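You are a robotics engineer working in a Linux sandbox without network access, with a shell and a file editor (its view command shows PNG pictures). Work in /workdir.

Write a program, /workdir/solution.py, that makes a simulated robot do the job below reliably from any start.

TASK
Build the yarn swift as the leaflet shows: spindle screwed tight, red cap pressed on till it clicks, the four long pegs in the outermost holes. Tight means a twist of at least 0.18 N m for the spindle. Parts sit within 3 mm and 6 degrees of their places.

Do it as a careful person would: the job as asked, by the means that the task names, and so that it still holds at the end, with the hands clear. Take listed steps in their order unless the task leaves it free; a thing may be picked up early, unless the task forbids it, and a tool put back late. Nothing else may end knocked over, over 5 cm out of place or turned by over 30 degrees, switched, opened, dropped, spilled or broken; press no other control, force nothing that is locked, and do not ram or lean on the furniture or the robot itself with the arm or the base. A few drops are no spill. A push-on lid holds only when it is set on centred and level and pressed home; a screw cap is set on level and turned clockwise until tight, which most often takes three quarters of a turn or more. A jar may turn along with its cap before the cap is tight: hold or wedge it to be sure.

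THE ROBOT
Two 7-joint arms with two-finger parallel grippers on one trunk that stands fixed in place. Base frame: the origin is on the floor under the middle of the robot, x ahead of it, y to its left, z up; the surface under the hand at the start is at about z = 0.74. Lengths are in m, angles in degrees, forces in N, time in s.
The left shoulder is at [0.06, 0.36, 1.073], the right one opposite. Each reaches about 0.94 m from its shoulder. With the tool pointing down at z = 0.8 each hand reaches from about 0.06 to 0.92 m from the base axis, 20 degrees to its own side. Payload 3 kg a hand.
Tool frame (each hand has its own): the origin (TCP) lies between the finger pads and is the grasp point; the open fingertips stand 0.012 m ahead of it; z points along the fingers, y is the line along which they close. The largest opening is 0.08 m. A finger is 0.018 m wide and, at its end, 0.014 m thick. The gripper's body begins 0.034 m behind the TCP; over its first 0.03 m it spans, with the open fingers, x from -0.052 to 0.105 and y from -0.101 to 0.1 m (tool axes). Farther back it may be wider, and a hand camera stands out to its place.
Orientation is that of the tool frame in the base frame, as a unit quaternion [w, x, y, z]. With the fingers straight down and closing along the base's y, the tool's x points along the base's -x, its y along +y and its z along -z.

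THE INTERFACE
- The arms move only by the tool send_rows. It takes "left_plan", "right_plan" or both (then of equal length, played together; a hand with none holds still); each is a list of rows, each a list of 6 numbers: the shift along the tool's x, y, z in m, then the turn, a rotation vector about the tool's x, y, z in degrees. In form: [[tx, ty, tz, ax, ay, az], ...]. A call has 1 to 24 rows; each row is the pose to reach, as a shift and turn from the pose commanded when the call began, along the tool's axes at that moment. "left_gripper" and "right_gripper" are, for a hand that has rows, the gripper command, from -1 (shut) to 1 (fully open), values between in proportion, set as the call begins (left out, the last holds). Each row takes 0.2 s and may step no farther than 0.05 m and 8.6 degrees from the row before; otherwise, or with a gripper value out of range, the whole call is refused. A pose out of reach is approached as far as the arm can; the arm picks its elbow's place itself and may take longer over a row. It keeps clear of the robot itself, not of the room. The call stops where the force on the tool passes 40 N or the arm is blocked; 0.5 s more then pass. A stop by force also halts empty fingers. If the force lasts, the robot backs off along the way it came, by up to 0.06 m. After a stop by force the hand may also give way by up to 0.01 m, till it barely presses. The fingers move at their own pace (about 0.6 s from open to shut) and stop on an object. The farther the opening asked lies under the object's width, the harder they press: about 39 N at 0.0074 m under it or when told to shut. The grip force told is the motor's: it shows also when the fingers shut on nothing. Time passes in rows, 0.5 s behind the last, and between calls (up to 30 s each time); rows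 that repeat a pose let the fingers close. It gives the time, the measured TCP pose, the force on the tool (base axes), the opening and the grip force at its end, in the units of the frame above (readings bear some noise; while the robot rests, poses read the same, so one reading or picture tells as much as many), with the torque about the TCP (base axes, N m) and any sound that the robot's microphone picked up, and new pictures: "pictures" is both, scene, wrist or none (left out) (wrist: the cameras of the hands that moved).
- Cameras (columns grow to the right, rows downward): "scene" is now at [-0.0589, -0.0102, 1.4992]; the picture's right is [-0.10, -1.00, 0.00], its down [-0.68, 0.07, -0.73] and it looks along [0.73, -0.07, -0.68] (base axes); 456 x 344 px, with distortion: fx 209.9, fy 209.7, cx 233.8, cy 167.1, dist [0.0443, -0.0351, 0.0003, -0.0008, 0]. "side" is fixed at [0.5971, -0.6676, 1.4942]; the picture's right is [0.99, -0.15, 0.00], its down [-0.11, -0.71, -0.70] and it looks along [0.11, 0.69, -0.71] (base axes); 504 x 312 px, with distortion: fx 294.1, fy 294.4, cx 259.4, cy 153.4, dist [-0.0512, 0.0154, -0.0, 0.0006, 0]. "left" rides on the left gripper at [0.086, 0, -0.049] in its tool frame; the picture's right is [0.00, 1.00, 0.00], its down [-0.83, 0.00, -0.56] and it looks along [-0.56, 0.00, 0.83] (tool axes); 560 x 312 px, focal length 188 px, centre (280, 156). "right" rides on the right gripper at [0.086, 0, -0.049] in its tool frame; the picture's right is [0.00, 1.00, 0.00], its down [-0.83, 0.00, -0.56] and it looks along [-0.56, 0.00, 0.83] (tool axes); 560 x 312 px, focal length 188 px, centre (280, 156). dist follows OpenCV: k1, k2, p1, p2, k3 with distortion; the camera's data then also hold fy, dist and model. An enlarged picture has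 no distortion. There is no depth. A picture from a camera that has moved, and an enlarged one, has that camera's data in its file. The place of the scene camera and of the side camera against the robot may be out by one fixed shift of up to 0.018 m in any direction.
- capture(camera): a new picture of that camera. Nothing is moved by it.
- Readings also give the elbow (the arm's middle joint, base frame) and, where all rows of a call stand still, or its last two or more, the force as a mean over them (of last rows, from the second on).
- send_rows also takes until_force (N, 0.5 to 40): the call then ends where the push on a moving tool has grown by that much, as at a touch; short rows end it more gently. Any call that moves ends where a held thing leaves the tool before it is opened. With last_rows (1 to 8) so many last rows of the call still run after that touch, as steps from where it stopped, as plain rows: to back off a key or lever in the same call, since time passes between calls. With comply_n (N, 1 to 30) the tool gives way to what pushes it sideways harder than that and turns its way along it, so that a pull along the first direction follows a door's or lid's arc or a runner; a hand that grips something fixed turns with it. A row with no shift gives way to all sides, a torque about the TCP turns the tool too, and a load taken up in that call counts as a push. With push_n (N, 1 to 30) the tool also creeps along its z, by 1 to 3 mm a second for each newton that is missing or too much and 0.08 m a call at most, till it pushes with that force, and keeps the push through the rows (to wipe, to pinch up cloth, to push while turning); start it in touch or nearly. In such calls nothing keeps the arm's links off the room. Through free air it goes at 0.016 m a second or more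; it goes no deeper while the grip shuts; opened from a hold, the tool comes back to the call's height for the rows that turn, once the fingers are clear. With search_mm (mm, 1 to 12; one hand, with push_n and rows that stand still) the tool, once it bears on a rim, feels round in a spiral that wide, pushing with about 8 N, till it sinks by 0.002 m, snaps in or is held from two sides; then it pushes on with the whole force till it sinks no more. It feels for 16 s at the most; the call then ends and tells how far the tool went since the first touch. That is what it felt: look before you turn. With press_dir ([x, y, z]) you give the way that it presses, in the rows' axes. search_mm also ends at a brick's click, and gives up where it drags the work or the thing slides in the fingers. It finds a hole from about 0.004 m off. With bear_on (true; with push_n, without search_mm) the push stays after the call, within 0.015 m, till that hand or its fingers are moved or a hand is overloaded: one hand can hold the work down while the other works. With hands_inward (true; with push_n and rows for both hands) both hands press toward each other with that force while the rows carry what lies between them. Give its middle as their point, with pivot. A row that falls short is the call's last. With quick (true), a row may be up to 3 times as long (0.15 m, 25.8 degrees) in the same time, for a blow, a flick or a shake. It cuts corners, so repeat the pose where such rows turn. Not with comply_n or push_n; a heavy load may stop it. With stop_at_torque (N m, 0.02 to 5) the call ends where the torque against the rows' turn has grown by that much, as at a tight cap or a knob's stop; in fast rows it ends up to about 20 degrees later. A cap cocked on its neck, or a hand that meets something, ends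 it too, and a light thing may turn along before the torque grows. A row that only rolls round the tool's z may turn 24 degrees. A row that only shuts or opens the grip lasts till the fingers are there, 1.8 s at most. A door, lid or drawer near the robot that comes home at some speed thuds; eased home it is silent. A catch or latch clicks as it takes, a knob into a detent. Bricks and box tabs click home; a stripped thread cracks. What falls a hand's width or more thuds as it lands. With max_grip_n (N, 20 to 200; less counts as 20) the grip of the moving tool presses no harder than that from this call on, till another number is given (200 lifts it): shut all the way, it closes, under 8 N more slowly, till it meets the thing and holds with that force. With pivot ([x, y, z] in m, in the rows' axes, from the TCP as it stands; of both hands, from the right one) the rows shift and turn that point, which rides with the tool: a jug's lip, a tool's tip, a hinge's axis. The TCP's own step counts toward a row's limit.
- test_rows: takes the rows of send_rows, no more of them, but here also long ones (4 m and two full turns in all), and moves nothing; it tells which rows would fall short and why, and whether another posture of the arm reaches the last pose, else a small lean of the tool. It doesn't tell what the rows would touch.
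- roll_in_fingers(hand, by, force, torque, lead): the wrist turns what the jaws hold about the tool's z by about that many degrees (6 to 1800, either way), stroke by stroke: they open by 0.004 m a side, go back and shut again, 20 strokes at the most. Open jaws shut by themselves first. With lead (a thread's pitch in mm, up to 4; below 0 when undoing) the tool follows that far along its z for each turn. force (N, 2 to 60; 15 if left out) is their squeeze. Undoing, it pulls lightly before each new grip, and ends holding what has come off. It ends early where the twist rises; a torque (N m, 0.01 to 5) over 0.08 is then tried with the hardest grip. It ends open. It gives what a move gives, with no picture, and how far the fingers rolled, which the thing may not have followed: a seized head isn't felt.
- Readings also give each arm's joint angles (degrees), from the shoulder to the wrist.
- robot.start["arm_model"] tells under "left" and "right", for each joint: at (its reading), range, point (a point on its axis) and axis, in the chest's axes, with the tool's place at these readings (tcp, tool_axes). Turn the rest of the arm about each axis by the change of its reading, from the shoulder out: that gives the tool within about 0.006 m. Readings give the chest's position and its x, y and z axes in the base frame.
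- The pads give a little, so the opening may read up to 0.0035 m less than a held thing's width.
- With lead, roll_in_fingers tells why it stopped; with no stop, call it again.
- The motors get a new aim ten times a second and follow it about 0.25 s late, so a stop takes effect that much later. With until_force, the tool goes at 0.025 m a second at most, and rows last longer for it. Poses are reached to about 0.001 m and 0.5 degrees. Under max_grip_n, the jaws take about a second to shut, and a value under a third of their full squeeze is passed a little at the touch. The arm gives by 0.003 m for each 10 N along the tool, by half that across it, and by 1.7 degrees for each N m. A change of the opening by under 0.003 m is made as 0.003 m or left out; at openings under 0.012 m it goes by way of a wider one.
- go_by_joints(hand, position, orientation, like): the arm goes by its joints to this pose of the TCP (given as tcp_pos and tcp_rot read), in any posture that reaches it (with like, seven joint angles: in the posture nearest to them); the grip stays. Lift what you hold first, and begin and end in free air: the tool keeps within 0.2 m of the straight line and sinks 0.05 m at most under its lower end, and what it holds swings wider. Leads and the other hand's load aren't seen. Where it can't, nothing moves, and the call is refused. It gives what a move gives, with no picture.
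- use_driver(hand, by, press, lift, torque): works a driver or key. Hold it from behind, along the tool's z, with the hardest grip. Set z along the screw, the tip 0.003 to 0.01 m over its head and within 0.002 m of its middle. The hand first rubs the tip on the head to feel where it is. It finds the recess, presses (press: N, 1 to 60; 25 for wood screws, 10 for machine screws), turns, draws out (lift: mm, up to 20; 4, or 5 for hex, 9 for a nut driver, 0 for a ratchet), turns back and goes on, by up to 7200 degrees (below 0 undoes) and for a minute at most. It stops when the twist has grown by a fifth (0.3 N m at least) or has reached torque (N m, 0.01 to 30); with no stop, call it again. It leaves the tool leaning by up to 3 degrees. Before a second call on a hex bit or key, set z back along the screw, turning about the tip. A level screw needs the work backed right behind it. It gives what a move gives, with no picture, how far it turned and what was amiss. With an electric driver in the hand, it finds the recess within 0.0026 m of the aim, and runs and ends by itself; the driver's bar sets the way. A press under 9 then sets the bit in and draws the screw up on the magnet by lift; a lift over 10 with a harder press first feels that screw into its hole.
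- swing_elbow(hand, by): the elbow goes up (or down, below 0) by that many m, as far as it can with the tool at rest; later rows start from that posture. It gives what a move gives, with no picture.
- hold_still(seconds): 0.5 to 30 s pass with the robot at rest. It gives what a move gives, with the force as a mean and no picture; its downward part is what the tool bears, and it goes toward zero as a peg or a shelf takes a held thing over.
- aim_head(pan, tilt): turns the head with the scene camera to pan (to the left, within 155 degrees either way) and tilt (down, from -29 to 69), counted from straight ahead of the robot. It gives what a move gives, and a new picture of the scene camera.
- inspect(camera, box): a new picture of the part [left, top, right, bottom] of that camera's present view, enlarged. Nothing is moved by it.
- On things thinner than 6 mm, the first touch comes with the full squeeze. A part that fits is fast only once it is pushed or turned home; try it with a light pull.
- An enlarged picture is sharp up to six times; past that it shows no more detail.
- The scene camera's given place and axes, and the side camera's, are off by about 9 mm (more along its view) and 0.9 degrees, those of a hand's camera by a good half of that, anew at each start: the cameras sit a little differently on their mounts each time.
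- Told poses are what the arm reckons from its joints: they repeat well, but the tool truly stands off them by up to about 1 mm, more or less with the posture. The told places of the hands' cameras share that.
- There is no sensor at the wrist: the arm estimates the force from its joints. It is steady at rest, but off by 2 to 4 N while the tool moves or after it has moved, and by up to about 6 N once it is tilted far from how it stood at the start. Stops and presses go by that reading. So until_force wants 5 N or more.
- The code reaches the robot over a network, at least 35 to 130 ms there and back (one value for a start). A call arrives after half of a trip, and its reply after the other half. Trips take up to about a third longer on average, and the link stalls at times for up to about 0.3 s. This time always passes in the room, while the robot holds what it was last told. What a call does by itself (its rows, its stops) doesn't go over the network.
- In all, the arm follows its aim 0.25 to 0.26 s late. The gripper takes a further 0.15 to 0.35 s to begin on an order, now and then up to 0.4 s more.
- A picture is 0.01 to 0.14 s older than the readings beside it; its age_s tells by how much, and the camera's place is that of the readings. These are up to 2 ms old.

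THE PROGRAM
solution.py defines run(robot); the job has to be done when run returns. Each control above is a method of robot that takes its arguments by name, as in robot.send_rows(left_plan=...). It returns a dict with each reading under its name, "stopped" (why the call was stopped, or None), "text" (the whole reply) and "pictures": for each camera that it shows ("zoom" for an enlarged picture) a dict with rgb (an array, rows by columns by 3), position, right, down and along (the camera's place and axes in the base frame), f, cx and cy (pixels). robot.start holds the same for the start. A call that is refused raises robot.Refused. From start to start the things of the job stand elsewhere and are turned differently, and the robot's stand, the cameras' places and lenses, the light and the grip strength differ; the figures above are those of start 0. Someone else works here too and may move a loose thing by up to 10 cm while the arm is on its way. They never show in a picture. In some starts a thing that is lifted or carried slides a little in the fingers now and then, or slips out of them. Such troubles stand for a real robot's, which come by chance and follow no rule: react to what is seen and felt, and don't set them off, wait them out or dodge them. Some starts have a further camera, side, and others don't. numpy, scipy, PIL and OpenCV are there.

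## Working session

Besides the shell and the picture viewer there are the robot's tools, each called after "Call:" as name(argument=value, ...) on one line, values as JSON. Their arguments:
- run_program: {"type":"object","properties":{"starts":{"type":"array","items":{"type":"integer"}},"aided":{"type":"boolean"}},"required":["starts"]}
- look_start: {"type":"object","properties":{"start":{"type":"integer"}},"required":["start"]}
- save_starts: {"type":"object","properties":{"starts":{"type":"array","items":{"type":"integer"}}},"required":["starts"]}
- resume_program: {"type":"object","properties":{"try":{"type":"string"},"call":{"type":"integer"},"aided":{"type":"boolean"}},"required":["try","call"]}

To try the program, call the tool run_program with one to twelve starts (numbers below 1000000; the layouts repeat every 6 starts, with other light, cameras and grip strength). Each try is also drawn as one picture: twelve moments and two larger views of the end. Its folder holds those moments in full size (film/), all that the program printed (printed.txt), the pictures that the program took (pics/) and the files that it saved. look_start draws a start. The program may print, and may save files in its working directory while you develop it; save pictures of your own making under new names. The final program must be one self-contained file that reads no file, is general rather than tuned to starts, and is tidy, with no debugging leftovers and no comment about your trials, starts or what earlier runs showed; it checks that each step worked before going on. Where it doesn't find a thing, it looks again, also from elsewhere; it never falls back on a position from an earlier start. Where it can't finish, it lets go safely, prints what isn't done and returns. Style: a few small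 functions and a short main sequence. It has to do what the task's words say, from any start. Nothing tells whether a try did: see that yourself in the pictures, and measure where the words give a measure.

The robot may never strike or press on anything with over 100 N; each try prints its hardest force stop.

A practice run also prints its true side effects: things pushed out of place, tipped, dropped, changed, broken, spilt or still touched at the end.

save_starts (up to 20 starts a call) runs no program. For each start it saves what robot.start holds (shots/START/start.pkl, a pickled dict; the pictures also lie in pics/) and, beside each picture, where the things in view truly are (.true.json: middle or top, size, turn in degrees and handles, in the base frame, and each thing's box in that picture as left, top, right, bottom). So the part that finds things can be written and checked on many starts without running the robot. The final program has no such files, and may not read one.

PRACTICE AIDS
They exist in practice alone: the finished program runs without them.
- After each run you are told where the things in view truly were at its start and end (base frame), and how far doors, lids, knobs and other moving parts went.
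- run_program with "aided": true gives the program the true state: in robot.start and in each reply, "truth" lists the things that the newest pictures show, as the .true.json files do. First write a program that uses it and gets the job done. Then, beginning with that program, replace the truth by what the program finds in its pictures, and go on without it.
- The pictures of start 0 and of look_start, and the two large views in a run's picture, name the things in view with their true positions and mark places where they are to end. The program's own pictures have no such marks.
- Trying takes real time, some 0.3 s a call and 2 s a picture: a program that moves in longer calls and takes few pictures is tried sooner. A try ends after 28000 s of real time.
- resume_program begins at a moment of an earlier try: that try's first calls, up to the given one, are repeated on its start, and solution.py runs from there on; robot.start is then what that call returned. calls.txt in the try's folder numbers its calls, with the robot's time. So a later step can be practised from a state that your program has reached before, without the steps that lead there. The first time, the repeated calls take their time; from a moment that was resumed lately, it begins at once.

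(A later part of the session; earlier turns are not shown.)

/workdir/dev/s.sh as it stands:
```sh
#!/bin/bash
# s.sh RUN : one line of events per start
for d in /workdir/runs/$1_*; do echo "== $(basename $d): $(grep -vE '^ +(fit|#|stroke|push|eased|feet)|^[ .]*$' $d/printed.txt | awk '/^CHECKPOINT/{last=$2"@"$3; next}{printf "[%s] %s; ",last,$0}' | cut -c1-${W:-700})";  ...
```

Call:
run_program(starts=[6,7,8,9,10,11], aided=true)

```text
start 6: the program ran to its end; ended at 693 s after 390 calls; force stops 0; side effects: swift arm pale is still touched; picture: runs/044_start6/film.png
truly, at the start (base frame, m): swift foot middle [0.806, -0.067, 0.75], turned -117.0 degrees; cross foot middle [0.804, 0.177, 0.75], turned 2.0 degrees; spacer ring middle [0.867, -0.288, 0.777], turned -92.0 degrees; bearing washer middle [0.865, -0.353, 0.774], turned -92.0 degrees; top washer middle [0.864, -0.408, 0.774], turned -92.0 degrees; dark swift arm middle [0.678, -0.097, 0.748], turned -90.0 degrees; pale swift arm middle [0.594, -0.103, 0.748], turned -88.0 degrees; skein peg middle [0.757, 0.283, 0.798], turned -87.0 degrees; skein peg middle [0.802, 0.285, 0.798], turned -87.0 degrees; skein peg middle [0.847, 0.287, 0.798], turned -87.0 degrees; skein peg middle [0.892, 0.289, 0.798], turned -87.0 degrees; yarn end peg middle [0.712, 0.281, 0.773], turned -87.0 degrees; spindle middle [0.796, -0.301, 0.786], turned -92.0 degrees; spindle cap middle [0.794, -0.381, 0.776], turned -92.0 degrees; peg holder middle [0.802, 0.285, 0.75], turned -87.0 degrees
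truly, at the end (base frame, m): swift foot middle [0.68, -0.021, 0.75], turned -95.0 degrees; cross foot middle [0.68, -0.021, 0.75], turned -5.0 degrees; spacer ring middle [0.68, -0.021, 0.781], turned -89.0 degrees; bearing washer middle [0.68, -0.021, 0.788], turned -92.0 degrees; top washer middle [0.864, -0.408, 0.774], turned -92.0 degrees; dark swift arm middle [0.68, -0.021, 0.799], turned -49.0 degrees; pale swift arm middle [0.68, -0.021, 0.837], turned 40.0 degrees; skein peg middle [0.757, 0.283, 0.798], turned -87.0 degrees; skein peg middle [0.802, 0.285, 0.798], turned -87.0 degrees; skein peg middle [0.847, 0.287, 0.798], turned -87.0 degrees; skein peg middle [0.892, 0.289, 0.798], turned -87.0 degrees; yarn end peg middle [0.712, 0.281, 0.773], turned -87.0 degrees; spindle middle [0.68, -0.021, 0.782], turned -103.0 degrees; spindle cap middle [0.794, -0.381, 0.776], turned -92.0 degrees; peg holder middle [0.802, 0.285, 0.75], turned -87.0 degrees; parts board middle [0.83, -0.342, 0.758], turned -92.0 degrees
0007  0.8272] F=[-0.9  2.2 -2.4] T=[-0.23, -0.25, -0.02] op=0.0299 {'until_force': 8} ['stopped in row 5 (right hand): touch']
   not eased [ 0.3274 -0.0826  7.4587] 4.8
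stack_arm: the pale arm does not go down
  fit 54 held pale arm q=0.99 (0.7199 -0.0652 0.8324 yaw -139.78 lean 1.83) true [0.72, -0.065] bot 0.824 yaw 40.0 tilt 2
  fit 55 dark arm q=0.88 (0.6808 -0.0210 0.7902 yaw 130.65 lean 0.30) true [0.68, -0.021] bot 0.791 yaw -50.0 tilt 0
   eased 5
   #340 t=637 r p=[ 0.7033 -0.0014  0.8276] F=[-0.7  0.5 -3.4] T=[-0.08, -0.34, -0.01] op=0.0299 {'until_force': 8} ['stopped in row 5 (right hand): touch']
   eased 9
   #351 t=649 r p=[ 0.7036 -0.0011  0.8115] F=[1.3 0.1 0.1] T=[-0.03, 0.0, 0.08] op=0.0296 {'until_force': 7} ['stopped in row 4 (right hand): touch']
stack_arm: the pale arm does not go down
  fit 56 held pale arm q=1.00 (0.7188 -0.0674 0.8275 yaw -139.27 lean 0.14) true [0.718, -0.067] bot 0.827 yaw 40.0 tilt 0
  fit 57 dark arm q=0.87 (0.6804 -0.0209 0.7901 yaw 130.77 lean 0.47) true [0.68, -0.021] bot 0.791 yaw -50.0 tilt 0
   eased 5
   not eased [ 0.1081 -0.0418  7.9527] 4.0
stack_arm: the pale arm does not go down
FAILED pale the pale arm does not go down
                                                                                                                                                                                                                                                                                                                                                                                                                                                                                                                                                                                                                                                                                                                                                                                                                                                                                                                                                                                                                                                                                                                                                                                                                                                                                                                                                    .

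start 7: the program ran to its end; ended at 61 s after 40 calls; force stops 0; side effects: swift arm pale is still touched; picture: runs/044_start7/film.png
truly, at the start (base frame, m): swift foot middle [0.769, -0.037, 0.75], turned -95.0 degrees; cross foot middle [0.809, 0.166, 0.75], turned -3.0 degrees; spacer ring middle [0.865, -0.287, 0.777], turned -89.0 degrees; bearing washer middle [0.866, -0.352, 0.774], turned -89.0 degrees; top washer middle [0.867, -0.407, 0.774], turned -89.0 degrees; dark swift arm middle [0.681, -0.121, 0.748], turned -96.0 degrees; pale swift arm middle [0.571, -0.049, 0.748], turned -89.0 degrees; skein peg middle [0.721, 0.277, 0.798], turned -61.0 degrees; skein peg middle [0.76, 0.299, 0.798], turned -61.0 degrees; skein peg middle [0.8, 0.321, 0.798], turned -61.0 degrees; skein peg middle [0.839, 0.343, 0.798], turned -61.0 degrees; yarn end peg middle [0.682, 0.255, 0.773], turned -61.0 degrees; spindle middle [0.795, -0.303, 0.786], turned -89.0 degrees; spindle cap middle [0.797, -0.383, 0.776], turned -89.0 degrees; peg holder middle [0.76, 0.299, 0.75], turned -61.0 degrees
truly, at the end (base frame, m): swift foot middle [0.769, -0.037, 0.75], turned -95.0 degrees; cross foot middle [0.809, 0.166, 0.75], turned -3.0 degrees; spacer ring middle [0.865, -0.287, 0.777], turned -89.0 degrees; bearing washer middle [0.866, -0.352, 0.774], turned -89.0 degrees; top washer middle [0.867, -0.407, 0.774], turned -89.0 degrees; dark swift arm middle [0.681, -0.121, 0.748], turned -96.0 degrees; pale swift arm middle [0.574, -0.407, 0.748], turned -90.0 degrees; skein peg middle [0.721, 0.277, 0.798], turned -61.0 degrees; skein peg middle [0.76, 0.299, 0.798], turned -61.0 degrees; skein peg middle [0.8, 0.321, 0.798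], turned -61.0 degrees; skein peg middle [0.839, 0.343, 0.798], turned -61.0 degrees; yarn end peg middle [0.682, 0.255, 0.773], turned -61.0 degrees; spindle middle [0.795, -0.303, 0.786], turned -89.0 degrees; spindle cap middle [0.797, -0.383, 0.776], turned -89.0 degrees; parts board middle [0.831, -0.342, 0.758], turned -89.0 degrees; peg holder middle [0.76, 0.299, 0.75], turned -61.0 degrees
6, 0.299] bot 0.740 yaw -61.0 tilt 0 0.97
  fit 7 pale arm q=1.00 (0.5713 -0.0495 0.7406 yaw 91.58 lean 0.16) true [0.571, -0.049] bot 0.740 yaw -89.0 tilt 0
  fit 8 held pale arm q=0.99 (0.5710 -0.0493 0.7403 yaw 91.80 lean 0.63) true [0.571, -0.049] bot 0.740 yaw -89.0 tilt 0
  fit 9 held pale arm q=0.67 (0.5721 -0.4356 0.7411 yaw 90.28 lean 0.30) true [0.572, -0.407] bot 0.740 yaw -90.0 tilt 0
  fit 10 held pale arm q=0.52 (0.5720 -0.4177 0.7426 yaw 90.02 lean 1.80) true [0.572, -0.407] bot 0.740 yaw -90.0 tilt 0
park: the pale arm is not seen in the fingers
  fit 11 held pale arm q=0.64 (0.5737 -0.4346 0.7419 yaw 90.29 lean 1.37) true [0.574, -0.408] bot 0.740 yaw -90.0 tilt 1
  fit 12 held pale arm q=0.65 (0.5735 -0.4217 0.7419 yaw 90.29 lean 1.88) true [0.574, -0.408] bot 0.740 yaw -90.0 tilt 1
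park: the pale arm is not seen in the fingers
  fit 13 held pale arm q=0.68 (0.5740 -0.4357 0.7408 yaw 90.28 lean 0.42) true [0.574, -0.407] bot 0.740 yaw -90.0 tilt 0
  fit 14 held pale arm q=0.68 (0.5736 -0.4200 0.7410 yaw 90.31 lean 1.75) true [0.574, -0.407] bot 0.740 yaw -90.0 tilt 0
park: the pale arm is not seen in the fingers
FAILED p1 the pale arm is not seen in the fingers
                                                                                                                                                                                                                                                                                                                                                                                                                                                                                                                                                                                                                                                                                                                                                                                                                                                                                                                                                                                                                                                                                                                                                                                                                                                                                                                                                    .

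start 8: the program ran to its end; ended at 1186 s after 706 calls; force stops 0; side effects: none; picture: runs/044_start8/film.png
truly, at the start (base frame, m): swift foot middle [0.833, -0.005, 0.75], turned -64.0 degrees; cross foot middle [0.805, 0.184, 0.75], turned 7.0 degrees; spacer ring middle [0.837, -0.251, 0.777], turned -79.0 degrees; bearing washer middle [0.849, -0.314, 0.774], turned -79.0 degrees; top washer middle [0.86, -0.368, 0.774], turned -79.0 degrees; dark swift arm middle [0.666, -0.098, 0.748], turned -86.0 degrees; pale swift arm middle [0.592, -0.12, 0.748], turned -92.0 degrees; skein peg middle [0.767, 0.305, 0.798], turned -56.0 degrees; skein peg middle [0.804, 0.33, 0.798], turned -56.0 degrees; skein peg middle [0.842, 0.355, 0.798], turned -56.0 degrees; skein peg middle [0.879, 0.38, 0.798], turned -56.0 degrees; yarn end peg middle [0.729, 0.28, 0.773], turned -56.0 degrees; spindle middle [0.771, -0.278, 0.786], turned -79.0 degrees; spindle cap middle [0.786, -0.357, 0.776], turned -79.0 degrees; peg holder middle [0.804, 0.33, 0.75], turned -56.0 degrees
truly, at the end (base frame, m): swift foot middle [0.684, -0.019, 0.75], turned -108.0 degrees; cross foot middle [0.684, -0.019, 0.75], turned -18.0 degrees; spacer ring middle [0.684, -0.019, 0.781], turned -90.0 degrees; bearing washer middle [0.684, -0.019, 0.788], turned 109.0 degrees; top washer middle [0.684, -0.019, 0.809], turned 15.0 degrees; dark swift arm middle [0.684, -0.019, 0.799], turned 29.0 degrees; pale swift arm middle [0.684, -0.019, 0.799], turned 119.0 degrees; skein peg middle [0.501, -0.121, 0.845], turned 156.0 degrees; skein peg middle [0.784, -0.204, 0.845], turned -115.0 degrees; skein peg middle [0.866, 0.083, 0.845], turned -32.0 degrees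; skein peg middle [0.584, 0.165, 0.845], turned 60.0 degrees; yarn end peg middle [0.648, 0.046, 0.82], turned 65.0 degrees; spindle middle [0.684, -0.019, 0.782], turned -100.0 degrees; spindle cap middle [0.684, -0.019, 0.825], turned -147.0 degrees; peg holder middle [0.805, 0.33, 0.75], turned -56.0 degrees; parts board middle [0.813, -0.311, 0.758], turned -79.0 degrees
 -1:11 -2:13 -3:16
  fit 92 skein peg 4 q=0.84 (0.6800 0.1904 0.7941 yaw 120.00 lean 0.35) true [0.68, 0.19] bot 0.793 yaw 32.0 tilt 1
CHECKPOINT peg3 642
  fit 93 skein peg 2 q=0.80 (0.6876 -0.2309 0.7932 yaw -50.43 lean 1.16) true [0.687, -0.229] bot 0.793 yaw -142.0 tilt 1
  fit 94 yarn end peg q=0.74 (0.7294 0.2805 0.7460 yaw 33.44 lean 0.34) true [0.73, 0.28] bot 0.746 yaw -56.0 tilt 0
  fit 95 held yarn end peg q=0.76 (0.7295 0.2807 0.7467 yaw 33.46 lean 1.67) true [0.73, 0.281] bot 0.746 yaw -57.0 tilt 0
  fit 96 held yarn end peg q=0.87 (0.6835 0.0300 0.8175 yaw 130.10 lean 0.44) true [0.683, 0.03] bot 0.817 yaw 40.0 tilt 2
  fit 97 hole in the pale arm q=0.91 (0.6827 0.0556 0.7912 yaw -89.25 lean 0.14) 
   push 19:0 17:1 15:1 12:2 12:7 11:8 9:10 7:10 5:11 2:11 -0:11 -1:16
  fit 98 yarn end peg q=0.83 (0.6816 0.0560 0.7930 yaw 130.01 lean 1.77) true [0.682, 0.056] bot 0.793 yaw 38.0 tilt 1
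CHECKPOINT blue 694
  fit 99 dark arm q=0.97 (0.6841 -0.0196 0.7911 yaw -178.30 lean 0.04) true [0.684, -0.019] bot 0.791 yaw 2.0 tilt 0
  fit 100 dark arm q=0.96 (0.6847 -0.0198 0.7910 yaw -151.22 lean 0.03) true [0.684, -0.019] bot 0.791 yaw 29.0 tilt 0
CHECKPOINT finish 705
ALL DONE
                                                                                                                                                                                                                                                                                                                                                                                                                                                                                                                                                                                                                                                                                                                                                                                                                                                                                                                                                                                                                                                                                                                                                                                                                                                                                                                                                    .

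start 9: the program ran to its end; ended at 1160 s after 731 calls; force stops 0; side effects: none; picture: runs/044_start9/film.png
truly, at the start (base frame, m): swift foot middle [0.815, 0.003, 0.75], turned -55.0 degrees; cross foot middle [0.802, 0.193, 0.75], turned 9.0 degrees; spacer ring middle [0.862, -0.242, 0.777], turned -100.0 degrees; bearing washer middle [0.851, -0.306, 0.774], turned -100.0 degrees; top washer middle [0.841, -0.36, 0.774], turned -100.0 degrees; dark swift arm middle [0.681, -0.11, 0.748], turned -89.0 degrees; pale swift arm middle [0.621, -0.006, 0.748], turned -90.0 degrees; skein peg middle [0.642, 0.313, 0.798], turned -100.0 degrees; skein peg middle [0.686, 0.305, 0.798], turned -100.0 degrees; skein peg middle [0.73, 0.297, 0.798], turned -100.0 degrees; skein peg middle [0.775, 0.289, 0.798], turned -100.0 degrees; yarn end peg middle [0.597, 0.321, 0.773], turned -100.0 degrees; spindle middle [0.79, -0.245, 0.786], turned -100.0 degrees; spindle cap middle [0.777, -0.324, 0.776], turned -100.0 degrees; peg holder middle [0.686, 0.305, 0.75], turned -100.0 degrees
truly, at the end (base frame, m): swift foot middle [0.654, -0.015, 0.75], turned -101.0 degrees; cross foot middle [0.654, -0.015, 0.75], turned -11.0 degrees; spacer ring middle [0.654, -0.015, 0.781], turned -91.0 degrees; bearing washer middle [0.654, -0.015, 0.788], turned -4.0 degrees; top washer middle [0.654, -0.015, 0.809], turned 173.0 degrees; dark swift arm middle [0.654, -0.015, 0.799], turned -145.0 degrees; pale swift arm middle [0.654, -0.015, 0.799], turned -55.0 degrees; skein peg middle [0.827, 0.105, 0.845], turned -69.0 degrees; skein peg middle [0.774, -0.189, 0.845], turned -157.0 degrees; skein peg middle [0.482, -0.134, 0.845], turned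 112.0 degrees; skein peg middle [0.535, 0.159, 0.845], turned 33.0 degrees; yarn end peg middle [0.612, 0.047, 0.82], turned 19.0 degrees; spindle middle [0.654, -0.015, 0.782], turned -111.0 degrees; spindle cap middle [0.654, -0.015, 0.825], turned -98.0 degrees; parts board middle [0.818, -0.291, 0.758], turned -100.0 degrees; peg holder middle [0.686, 0.305, 0.75], turned -100.0 degrees
58 yaw -10.66 lean 0.49) true [0.598, 0.321] bot 0.746 yaw -100.0 tilt 0
  fit 103 held yarn end peg q=0.83 (0.5966 0.3201 0.7460 yaw -10.66 lean 1.17) true [0.597, 0.321] bot 0.746 yaw -108.0 tilt 0
  fit 104 held yarn end peg q=0.86 (0.6538 0.0321 0.8174 yaw 79.90 lean 0.44) true [0.654, 0.033] bot 0.817 yaw -17.0 tilt 1
  fit 105 hole in the pale arm q=1.00 (0.6554 0.0583 0.7915 yaw 89.68 lean 0.17) 
   push 19:0 17:0 14:1 12:1 11:5 10:7 9:10 7:12 5:11 2:11 0:11 -1:14 -1:19
  fit 106 yarn end peg q=0.83 (0.6541 0.0581 0.7918 yaw 79.99 lean 2.10) true [0.655, 0.058] bot 0.793 yaw -14.0 tilt 1
CHECKPOINT blue 717
  fit 107 dark arm q=0.97 (0.6555 -0.0173 0.7901 yaw 0.94 lean 0.13) true [0.656, -0.016] bot 0.791 yaw -179.0 tilt 0
   #728 t=1158 l p=[ 0.5718 -0.0731  0.8161] F=[ 0.  -0.2  0. ] T=[0.1, 0.0, -0.1] op=0.0416 {} ['left hand out of reach, approached as far as the arm can: row 1 (row 1: joint 1, 2 at its end (1 is at the shoulder); short by 0.009 m and 0.0 degrees)']
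  fit 108 dark arm q=0.99 (0.6542 -0.0156 0.7907 yaw 34.56 lean 0.16) true [0.654, -0.015] bot 0.791 yaw -145.0 tilt 0
CHECKPOINT finish 729
FAILED finish the left hand was stopped on its way: out of reach
                                                                                                                                                                                                                                                                                                                                                                                                                                                                                                                                                                                                                                                                                                                                                                                                                                                                                                                                                                                                                                                                                                                                                                                                                                                                                                                                                    .

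start 10: the program ran to its end; ended at 177 s after 102 calls; force stops 0; side effects: swift spindle is still touched; picture: runs/044_start10/film.png
truly, at the start (base frame, m): swift foot middle [0.823, -0.053, 0.75], turned -99.0 degrees; cross foot middle [0.89, 0.205, 0.75], turned 1.0 degrees; spacer ring middle [0.846, -0.272, 0.777], turned -96.0 degrees; bearing washer middle [0.84, -0.336, 0.774], turned -96.0 degrees; top washer middle [0.834, -0.391, 0.774], turned -96.0 degrees; dark swift arm middle [0.68, -0.06, 0.748], turned -90.0 degrees; pale swift arm middle [0.622, -0.028, 0.748], turned -93.0 degrees; skein peg middle [0.66, 0.312, 0.798], turned -91.0 degrees; skein peg middle [0.705, 0.311, 0.798], turned -91.0 degrees; skein peg middle [0.75, 0.31, 0.798], turned -91.0 degrees; skein peg middle [0.795, 0.309, 0.798], turned -91.0 degrees; yarn end peg middle [0.615, 0.312, 0.773], turned -91.0 degrees; spindle middle [0.775, -0.279, 0.786], turned -96.0 degrees; spindle cap middle [0.767, -0.359, 0.776], turned -96.0 degrees; peg holder middle [0.705, 0.311, 0.75], turned -91.0 degrees; parts board middle [0.806, -0.323, 0.758], turned -96.0 degrees
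truly, at the end (base frame, m): swift foot middle [0.68, -0.02, 0.75], turned -90.0 degrees; cross foot middle [0.68, -0.02, 0.75], turned 0.0 degrees; spacer ring middle [0.846, -0.272, 0.777], turned -96.0 degrees; bearing washer middle [0.84, -0.336, 0.774], turned -96.0 degrees; top washer middle [0.834, -0.391, 0.774], turned -96.0 degrees; dark swift arm middle [0.641, -0.44, 0.748], turned -90.0 degrees; pale swift arm middle [0.571, -0.44, 0.748], turned -90.0 degrees; skein peg middle [0.66, 0.312, 0.798], turned -91.0 degrees; skein peg middle [0.705, 0.311, 0.798], turned -91.0 degrees; skein peg middle [0.75, 0.31, 0.798], turned -91.0 degrees; skein peg middle [0.795, 0.309, 0.798], turned -91.0 degrees; yarn end peg middle [0.615, 0.312, 0.773], turned -91.0 degrees; spindle middle [0.656, -0.02, 0.8], turned -99.0 degrees; spindle cap middle [0.767, -0.359, 0.776], turned -96.0 degrees; peg holder middle [0.705, 0.311, 0.75], turned -91.0 degrees; parts board middle [0.806, -0.323, 0.758], turned -96.0 degrees
POINT cross 85
  fit 24 spindle q=0.81 (0.7746 -0.2799 0.7455 yaw -95.00 lean 0.14) true [0.775, -0.279] bot 0.746 yaw -96.0 tilt 0
  fit 25 held spindle q=0.82 (0.7743 -0.2801 0.7459 yaw -95.00 lean 0.46) true [0.775, -0.279] bot 0.746 yaw -96.0 tilt 0
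  fit 26 held spindle q=0.37 (0.6557 -0.0213 0.7746 yaw -99.81 lean 0.27) true [0.657, -0.021] bot 0.760 yaw -98.0 tilt 0
  fit 27 held spindle q=0.42 (0.6393 -0.0230 0.7540 yaw -99.13 lean 16.27) true [0.657, -0.021] bot 0.760 yaw -98.0 tilt 0
set_spindle: the spindle is not seen in the fingers
  fit 28 held spindle q=0.32 (0.6541 -0.0213 0.7740 yaw -99.84 lean 0.71) true [0.656, -0.021] bot 0.760 yaw -98.0 tilt 1
  fit 29 held spindle q=0.41 (0.6385 -0.0222 0.7556 yaw -99.06 lean 17.27) true [0.656, -0.021] bot 0.760 yaw -98.0 tilt 1
set_spindle: the spindle is not seen in the fingers
  fit 30 held spindle q=0.39 (0.6538 -0.0207 0.7742 yaw -100.40 lean 0.33) true [0.656, -0.02] bot 0.760 yaw -99.0 tilt 0
  fit 31 held spindle q=0.46 (0.6395 -0.0220 0.7575 yaw -99.66 lean 16.51) true [0.656, -0.02] bot 0.760 yaw -99.0 tilt 0
set_spindle: the spindle is not seen in the fingers
FAILED spindle the spindle is not seen in the fingers
                                                                                                                                                                                                                                                                                                                                                                                                                                                                                                                                                                                                                                                                                                                                                                                                                                                                                                                                                                                                                                                                                                                                                                                                                                                                                                                                                    .

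start 11: the program ran to its end; ended at 1200 s after 760 calls; force stops 0; side effects: none; picture: runs/044_start11/film.png
truly, at the start (base frame, m): swift foot middle [0.769, -0.048, 0.75], turned -91.0 degrees; cross foot middle [0.85, 0.182, 0.75], turned 1.0 degrees; spacer ring middle [0.822, -0.296, 0.777], turned -60.0 degrees; bearing washer middle [0.855, -0.352, 0.774], turned -60.0 degrees; top washer middle [0.883, -0.399, 0.774], turned -60.0 degrees; dark swift arm middle [0.664, -0.003, 0.748], turned -89.0 degrees; pale swift arm middle [0.601, -0.059, 0.748], turned -88.0 degrees; skein peg middle [0.766, 0.336, 0.798], turned -102.0 degrees; skein peg middle [0.81, 0.326, 0.798], turned -102.0 degrees; skein peg middle [0.854, 0.317, 0.798], turned -102.0 degrees; skein peg middle [0.898, 0.307, 0.798], turned -102.0 degrees; yarn end peg middle [0.722, 0.345, 0.773], turned -102.0 degrees; spindle middle [0.769, -0.344, 0.786], turned -60.0 degrees; spindle cap middle [0.809, -0.413, 0.776], turned -60.0 degrees; parts board middle [0.819, -0.361, 0.758], turned -60.0 degrees; peg holder middle [0.81, 0.326, 0.75], turned -102.0 degrees
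truly, at the end (base frame, m): swift foot middle [0.68, -0.022, 0.75], turned -99.0 degrees; cross foot middle [0.68, -0.022, 0.75], turned -9.0 degrees; spacer ring middle [0.68, -0.022, 0.781], turned -47.0 degrees; bearing washer middle [0.68, -0.022, 0.788], turned 40.0 degrees; top washer middle [0.68, -0.022, 0.809], turned -161.0 degrees; dark swift arm middle [0.68, -0.022, 0.799], turned -155.0 degrees; pale swift arm middle [0.68, -0.022, 0.799], turned -65.0 degrees; skein peg middle [0.871, 0.067, 0.845], turned -76.0 degrees; skein peg middle [0.768, -0.213, 0.845], turned -164.0 degrees; skein peg middle [0.491, -0.11, 0.845], turned 104.0 degrees; skein peg middle [0.593, 0.169, 0.845], turned 12.0 degrees; yarn end peg middle [0.649, 0.046, 0.82], turned 14.0 degrees; spindle middle [0.68, -0.022, 0.782], turned -73.0 degrees; spindle cap middle [0.68, -0.022, 0.825], turned -61.0 degrees; parts board middle [0.819, -0.361, 0.758], turned -60.0 degrees
n 0.92) true [0.722, 0.346] bot 0.746 yaw -102.0 tilt 0
  fit 107 held yarn end peg q=0.78 (0.7230 0.3459 0.7472 yaw -12.65 lean 1.02) true [0.722, 0.346] bot 0.746 yaw -102.0 tilt 0
  fit 108 held yarn end peg q=0.92 (0.6797 0.0290 0.8184 yaw 79.92 lean 0.84) true [0.68, 0.029] bot 0.817 yaw -10.0 tilt 1
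  fit 109 hole in the pale arm q=1.00 (0.6811 0.0545 0.7921 yaw 89.64 lean 0.14) 
   push 19:0 17:1 15:-1 12:2 12:5 10:7 8:8 5:11 3:9 1:8 -0:11 -0:15 -0:18
  fit 110 yarn end peg q=0.82 (0.6799 0.0542 0.7934 yaw 79.98 lean 3.25) true [0.679, 0.054] bot 0.793 yaw -9.0 tilt 2
CHECKPOINT blue 747
  fit 111 dark arm q=1.00 (0.6815 -0.0217 0.7911 yaw 1.04 lean 0.21) true [0.681, -0.021] bot 0.791 yaw -179.0 tilt 0
   #756 t=1195 l p=[ 0.5909 -0.064   0.8083] F=[-1.  -1.9  0.4] T=[0.05, -0.26, -0.06] op=0.0298 {'until_force': 12} ['left hand out of reach, approached as far as the arm can: row 8 (row 8: joint 1, 2 at its end (1 is at the shoulder); short by 0.006 m and 3.0 degrees)']
  fit 112 dark arm q=0.97 (0.6817 -0.0222 0.7915 yaw 24.66 lean 0.07) true [0.68, -0.022] bot 0.791 yaw -155.0 tilt 0
CHECKPOINT finish 759
FAILED finish the left hand was stopped on its way: out of reach
                                                                                                                                                                                                                                                                                                                                                                                                                                                                                                                                                                                                                                                                                                                                                                                                                                                                                                                                                                                                                                                                                                                                                                                                                                                                                                                                                    .
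```

```bash
cd /workdir; dev/s.sh 044
```

```text
== 044_start10: [cross@85] set_spindle: the spindle is not seen in the fingers; [cross@85] set_spindle: the spindle is not seen in the fingers; [cross@85] set_spindle: the spindle is not seen in the fingers; [cross@85] FAILED spindle the spindle is not seen in the fingers; 
== 044_start11: [p2@48] set_foot: the fingers met something over the swift foot; [cap@383] set_peg: the skein peg 1 does not sit in its place; [finish@759] FAILED finish the left hand was stopped on its way: out of reach; 
== 044_start6: [dark@282]    not eased [ 0.3274 -0.0826  7.4587] 4.8; [dark@282] stack_arm: the pale arm does not go down; [dark@282] stack_arm: the pale arm does not go down; [dark@282]    not eased [ 0.1081 -0.0418  7.9527] 4.0; [dark@282] stack_arm: the pale arm does not go down; [dark@282] FAILED pale the pale arm does not go down; 
== 044_start7: [prep@10] park: the pale arm is not seen in the fingers; [prep@10] park: the pale arm is not seen in the fingers; [prep@10] park: the pale arm is not seen in the fingers; [prep@10] FAILED p1 the pale arm is not seen in the fingers; 
== 044_start8: [finish@705] ALL DONE; 
== 044_start9: [foot@64] cross_feet: the cross foot does not go into the lap; [peg2@569] set_peg: the skein peg 4 slipped out of the fingers; [finish@729] FAILED finish the left hand was stopped on its way: out of reach; 
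```

```bash
cd /workdir; grep -B4 -A7 "does not sit" runs/044_start11/printed.txt | cut -c1-150; echo; grep -B3 -A8 "slipped" runs/044_start9/printed.txt | cut -c1-130 | grep -v "board\|holder"; python - <<'E'
import pickle
s=pickle.load(open('/workdir/shots/0/start.pkl','rb'))
print(s['arm_model']['left']['range'], s['arm_model']['left']['axis'][:2])
E
```

```text
  fit 74 held skein peg 1 q=0.90 (0.6797 0.1654 0.8167 yaw 79.78 lean 0.37) true [0.68, 0.167] bot 0.818 yaw -10.0 tilt 1
  fit 75 hole in the dark arm q=0.79 (0.6812 0.1883 0.7896 yaw 89.52 lean 0.40) 
   push 19:0 17:-1 14:1 13:2 11:6 9:7 7:6 5:5 2:6 0:8 -0:11 -1:14 -1:16
  fit 76 skein peg 1 q=0.92 (0.6776 0.1894 0.7939 yaw 80.00 lean 0.31) true [0.678, 0.189] bot 0.793 yaw -11.0 tilt 1
set_peg: the skein peg 1 does not sit in its place
  fit 77 hole in the dark arm q=0.91 (0.6844 -0.2302 0.7911 yaw 91.01 lean 1.29) 
  fit 78 skein peg 1 q=0.97 (0.6789 0.1893 0.7934 yaw 75.52 lean 1.04) true [0.678, 0.189] bot 0.793 yaw -11.0 tilt 1
  fit 79 held skein peg 1 q=0.88 (0.6780 0.1893 0.7920 yaw 75.52 lean 1.11) true [0.678, 0.189] bot 0.792 yaw -11.0 tilt 1
   push -0:0 -1:4 -2:9 -2:11 -2:14 -2:18
  fit 80 skein peg 1 q=0.96 (0.6772 0.1894 0.7919 yaw 75.52 lean 0.58) true [0.677, 0.189] bot 0.793 yaw -10.0 tilt 0
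CHECKPOINT peg0 488
  fit 81 dark arm q=0.88 (0.6816 -0.0209 0.7905 yaw 91.29 lean 0.05) true [0.681, -0.02] bot 0.790 yaw -89.0 tilt 0

  fit 90 skein peg 2 q=0.87 (0.6532 -0.2276 0.7927 yaw -100.00 lean 0.13) true [0.653, -0.227] bot 0.793 yaw 168.0 tilt 0
  fit 91 skein peg 4 q=0.96 (0.7746 0.2887 0.7462 yaw -6.78 lean 0.25) true [0.775, 0.289] bot 0.746 yaw -100.0 tilt 0
  fit 92 held skein peg 4 q=0.93 (0.7736 0.2874 0.7448 yaw -6.79 lean 0.63) true [0.775, 0.288] bot 0.746 yaw -103.0 tilt 0
set_peg: the skein peg 4 slipped out of the fingers
  fit 95 skein peg 2 q=0.87 (0.6531 -0.2278 0.7925 yaw -100.00 lean 0.21) true [0.653, -0.227] bot 0.793 yaw 168.0 tilt 0
  fit 96 skein peg 4 q=0.93 (0.7750 0.2878 0.7461 yaw -13.94 lean 0.21) true [0.775, 0.289] bot 0.746 yaw -103.0 tilt 0
  fit 97 held skein peg 4 q=0.95 (0.7745 0.2880 0.7447 yaw -13.94 lean 0.83) true [0.775, 0.288] bot 0.746 yaw -103.0 tilt 0
  fit 98 held skein peg 4 q=0.95 (0.6548 0.1683 0.8188 yaw 89.74 lean 0.45) true [0.655, 0.17] bot 0.819 yaw 0.0 tilt 1
  fit 99 hole in the pale arm q=0.92 (0.6570 0.1929 0.7915 yaw 89.27 lean 0.56) 
   push 19:0 16:-0 14:0 11:0 9:3 8:4 5:4 3:5 0:5 -2:6 -3:8 -3:12 -3:16 -3:21
[[-164.0, 164.0], [-99.0, 99.0], [-164.0, 164.0], [6.0, 174.0], [-164.0, 164.0], [-33.0, 179.0], [-209.0, 119.0]] [[0.0, 0.0, -1.0], [0.3069, 0.9518, 0.0]]
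```

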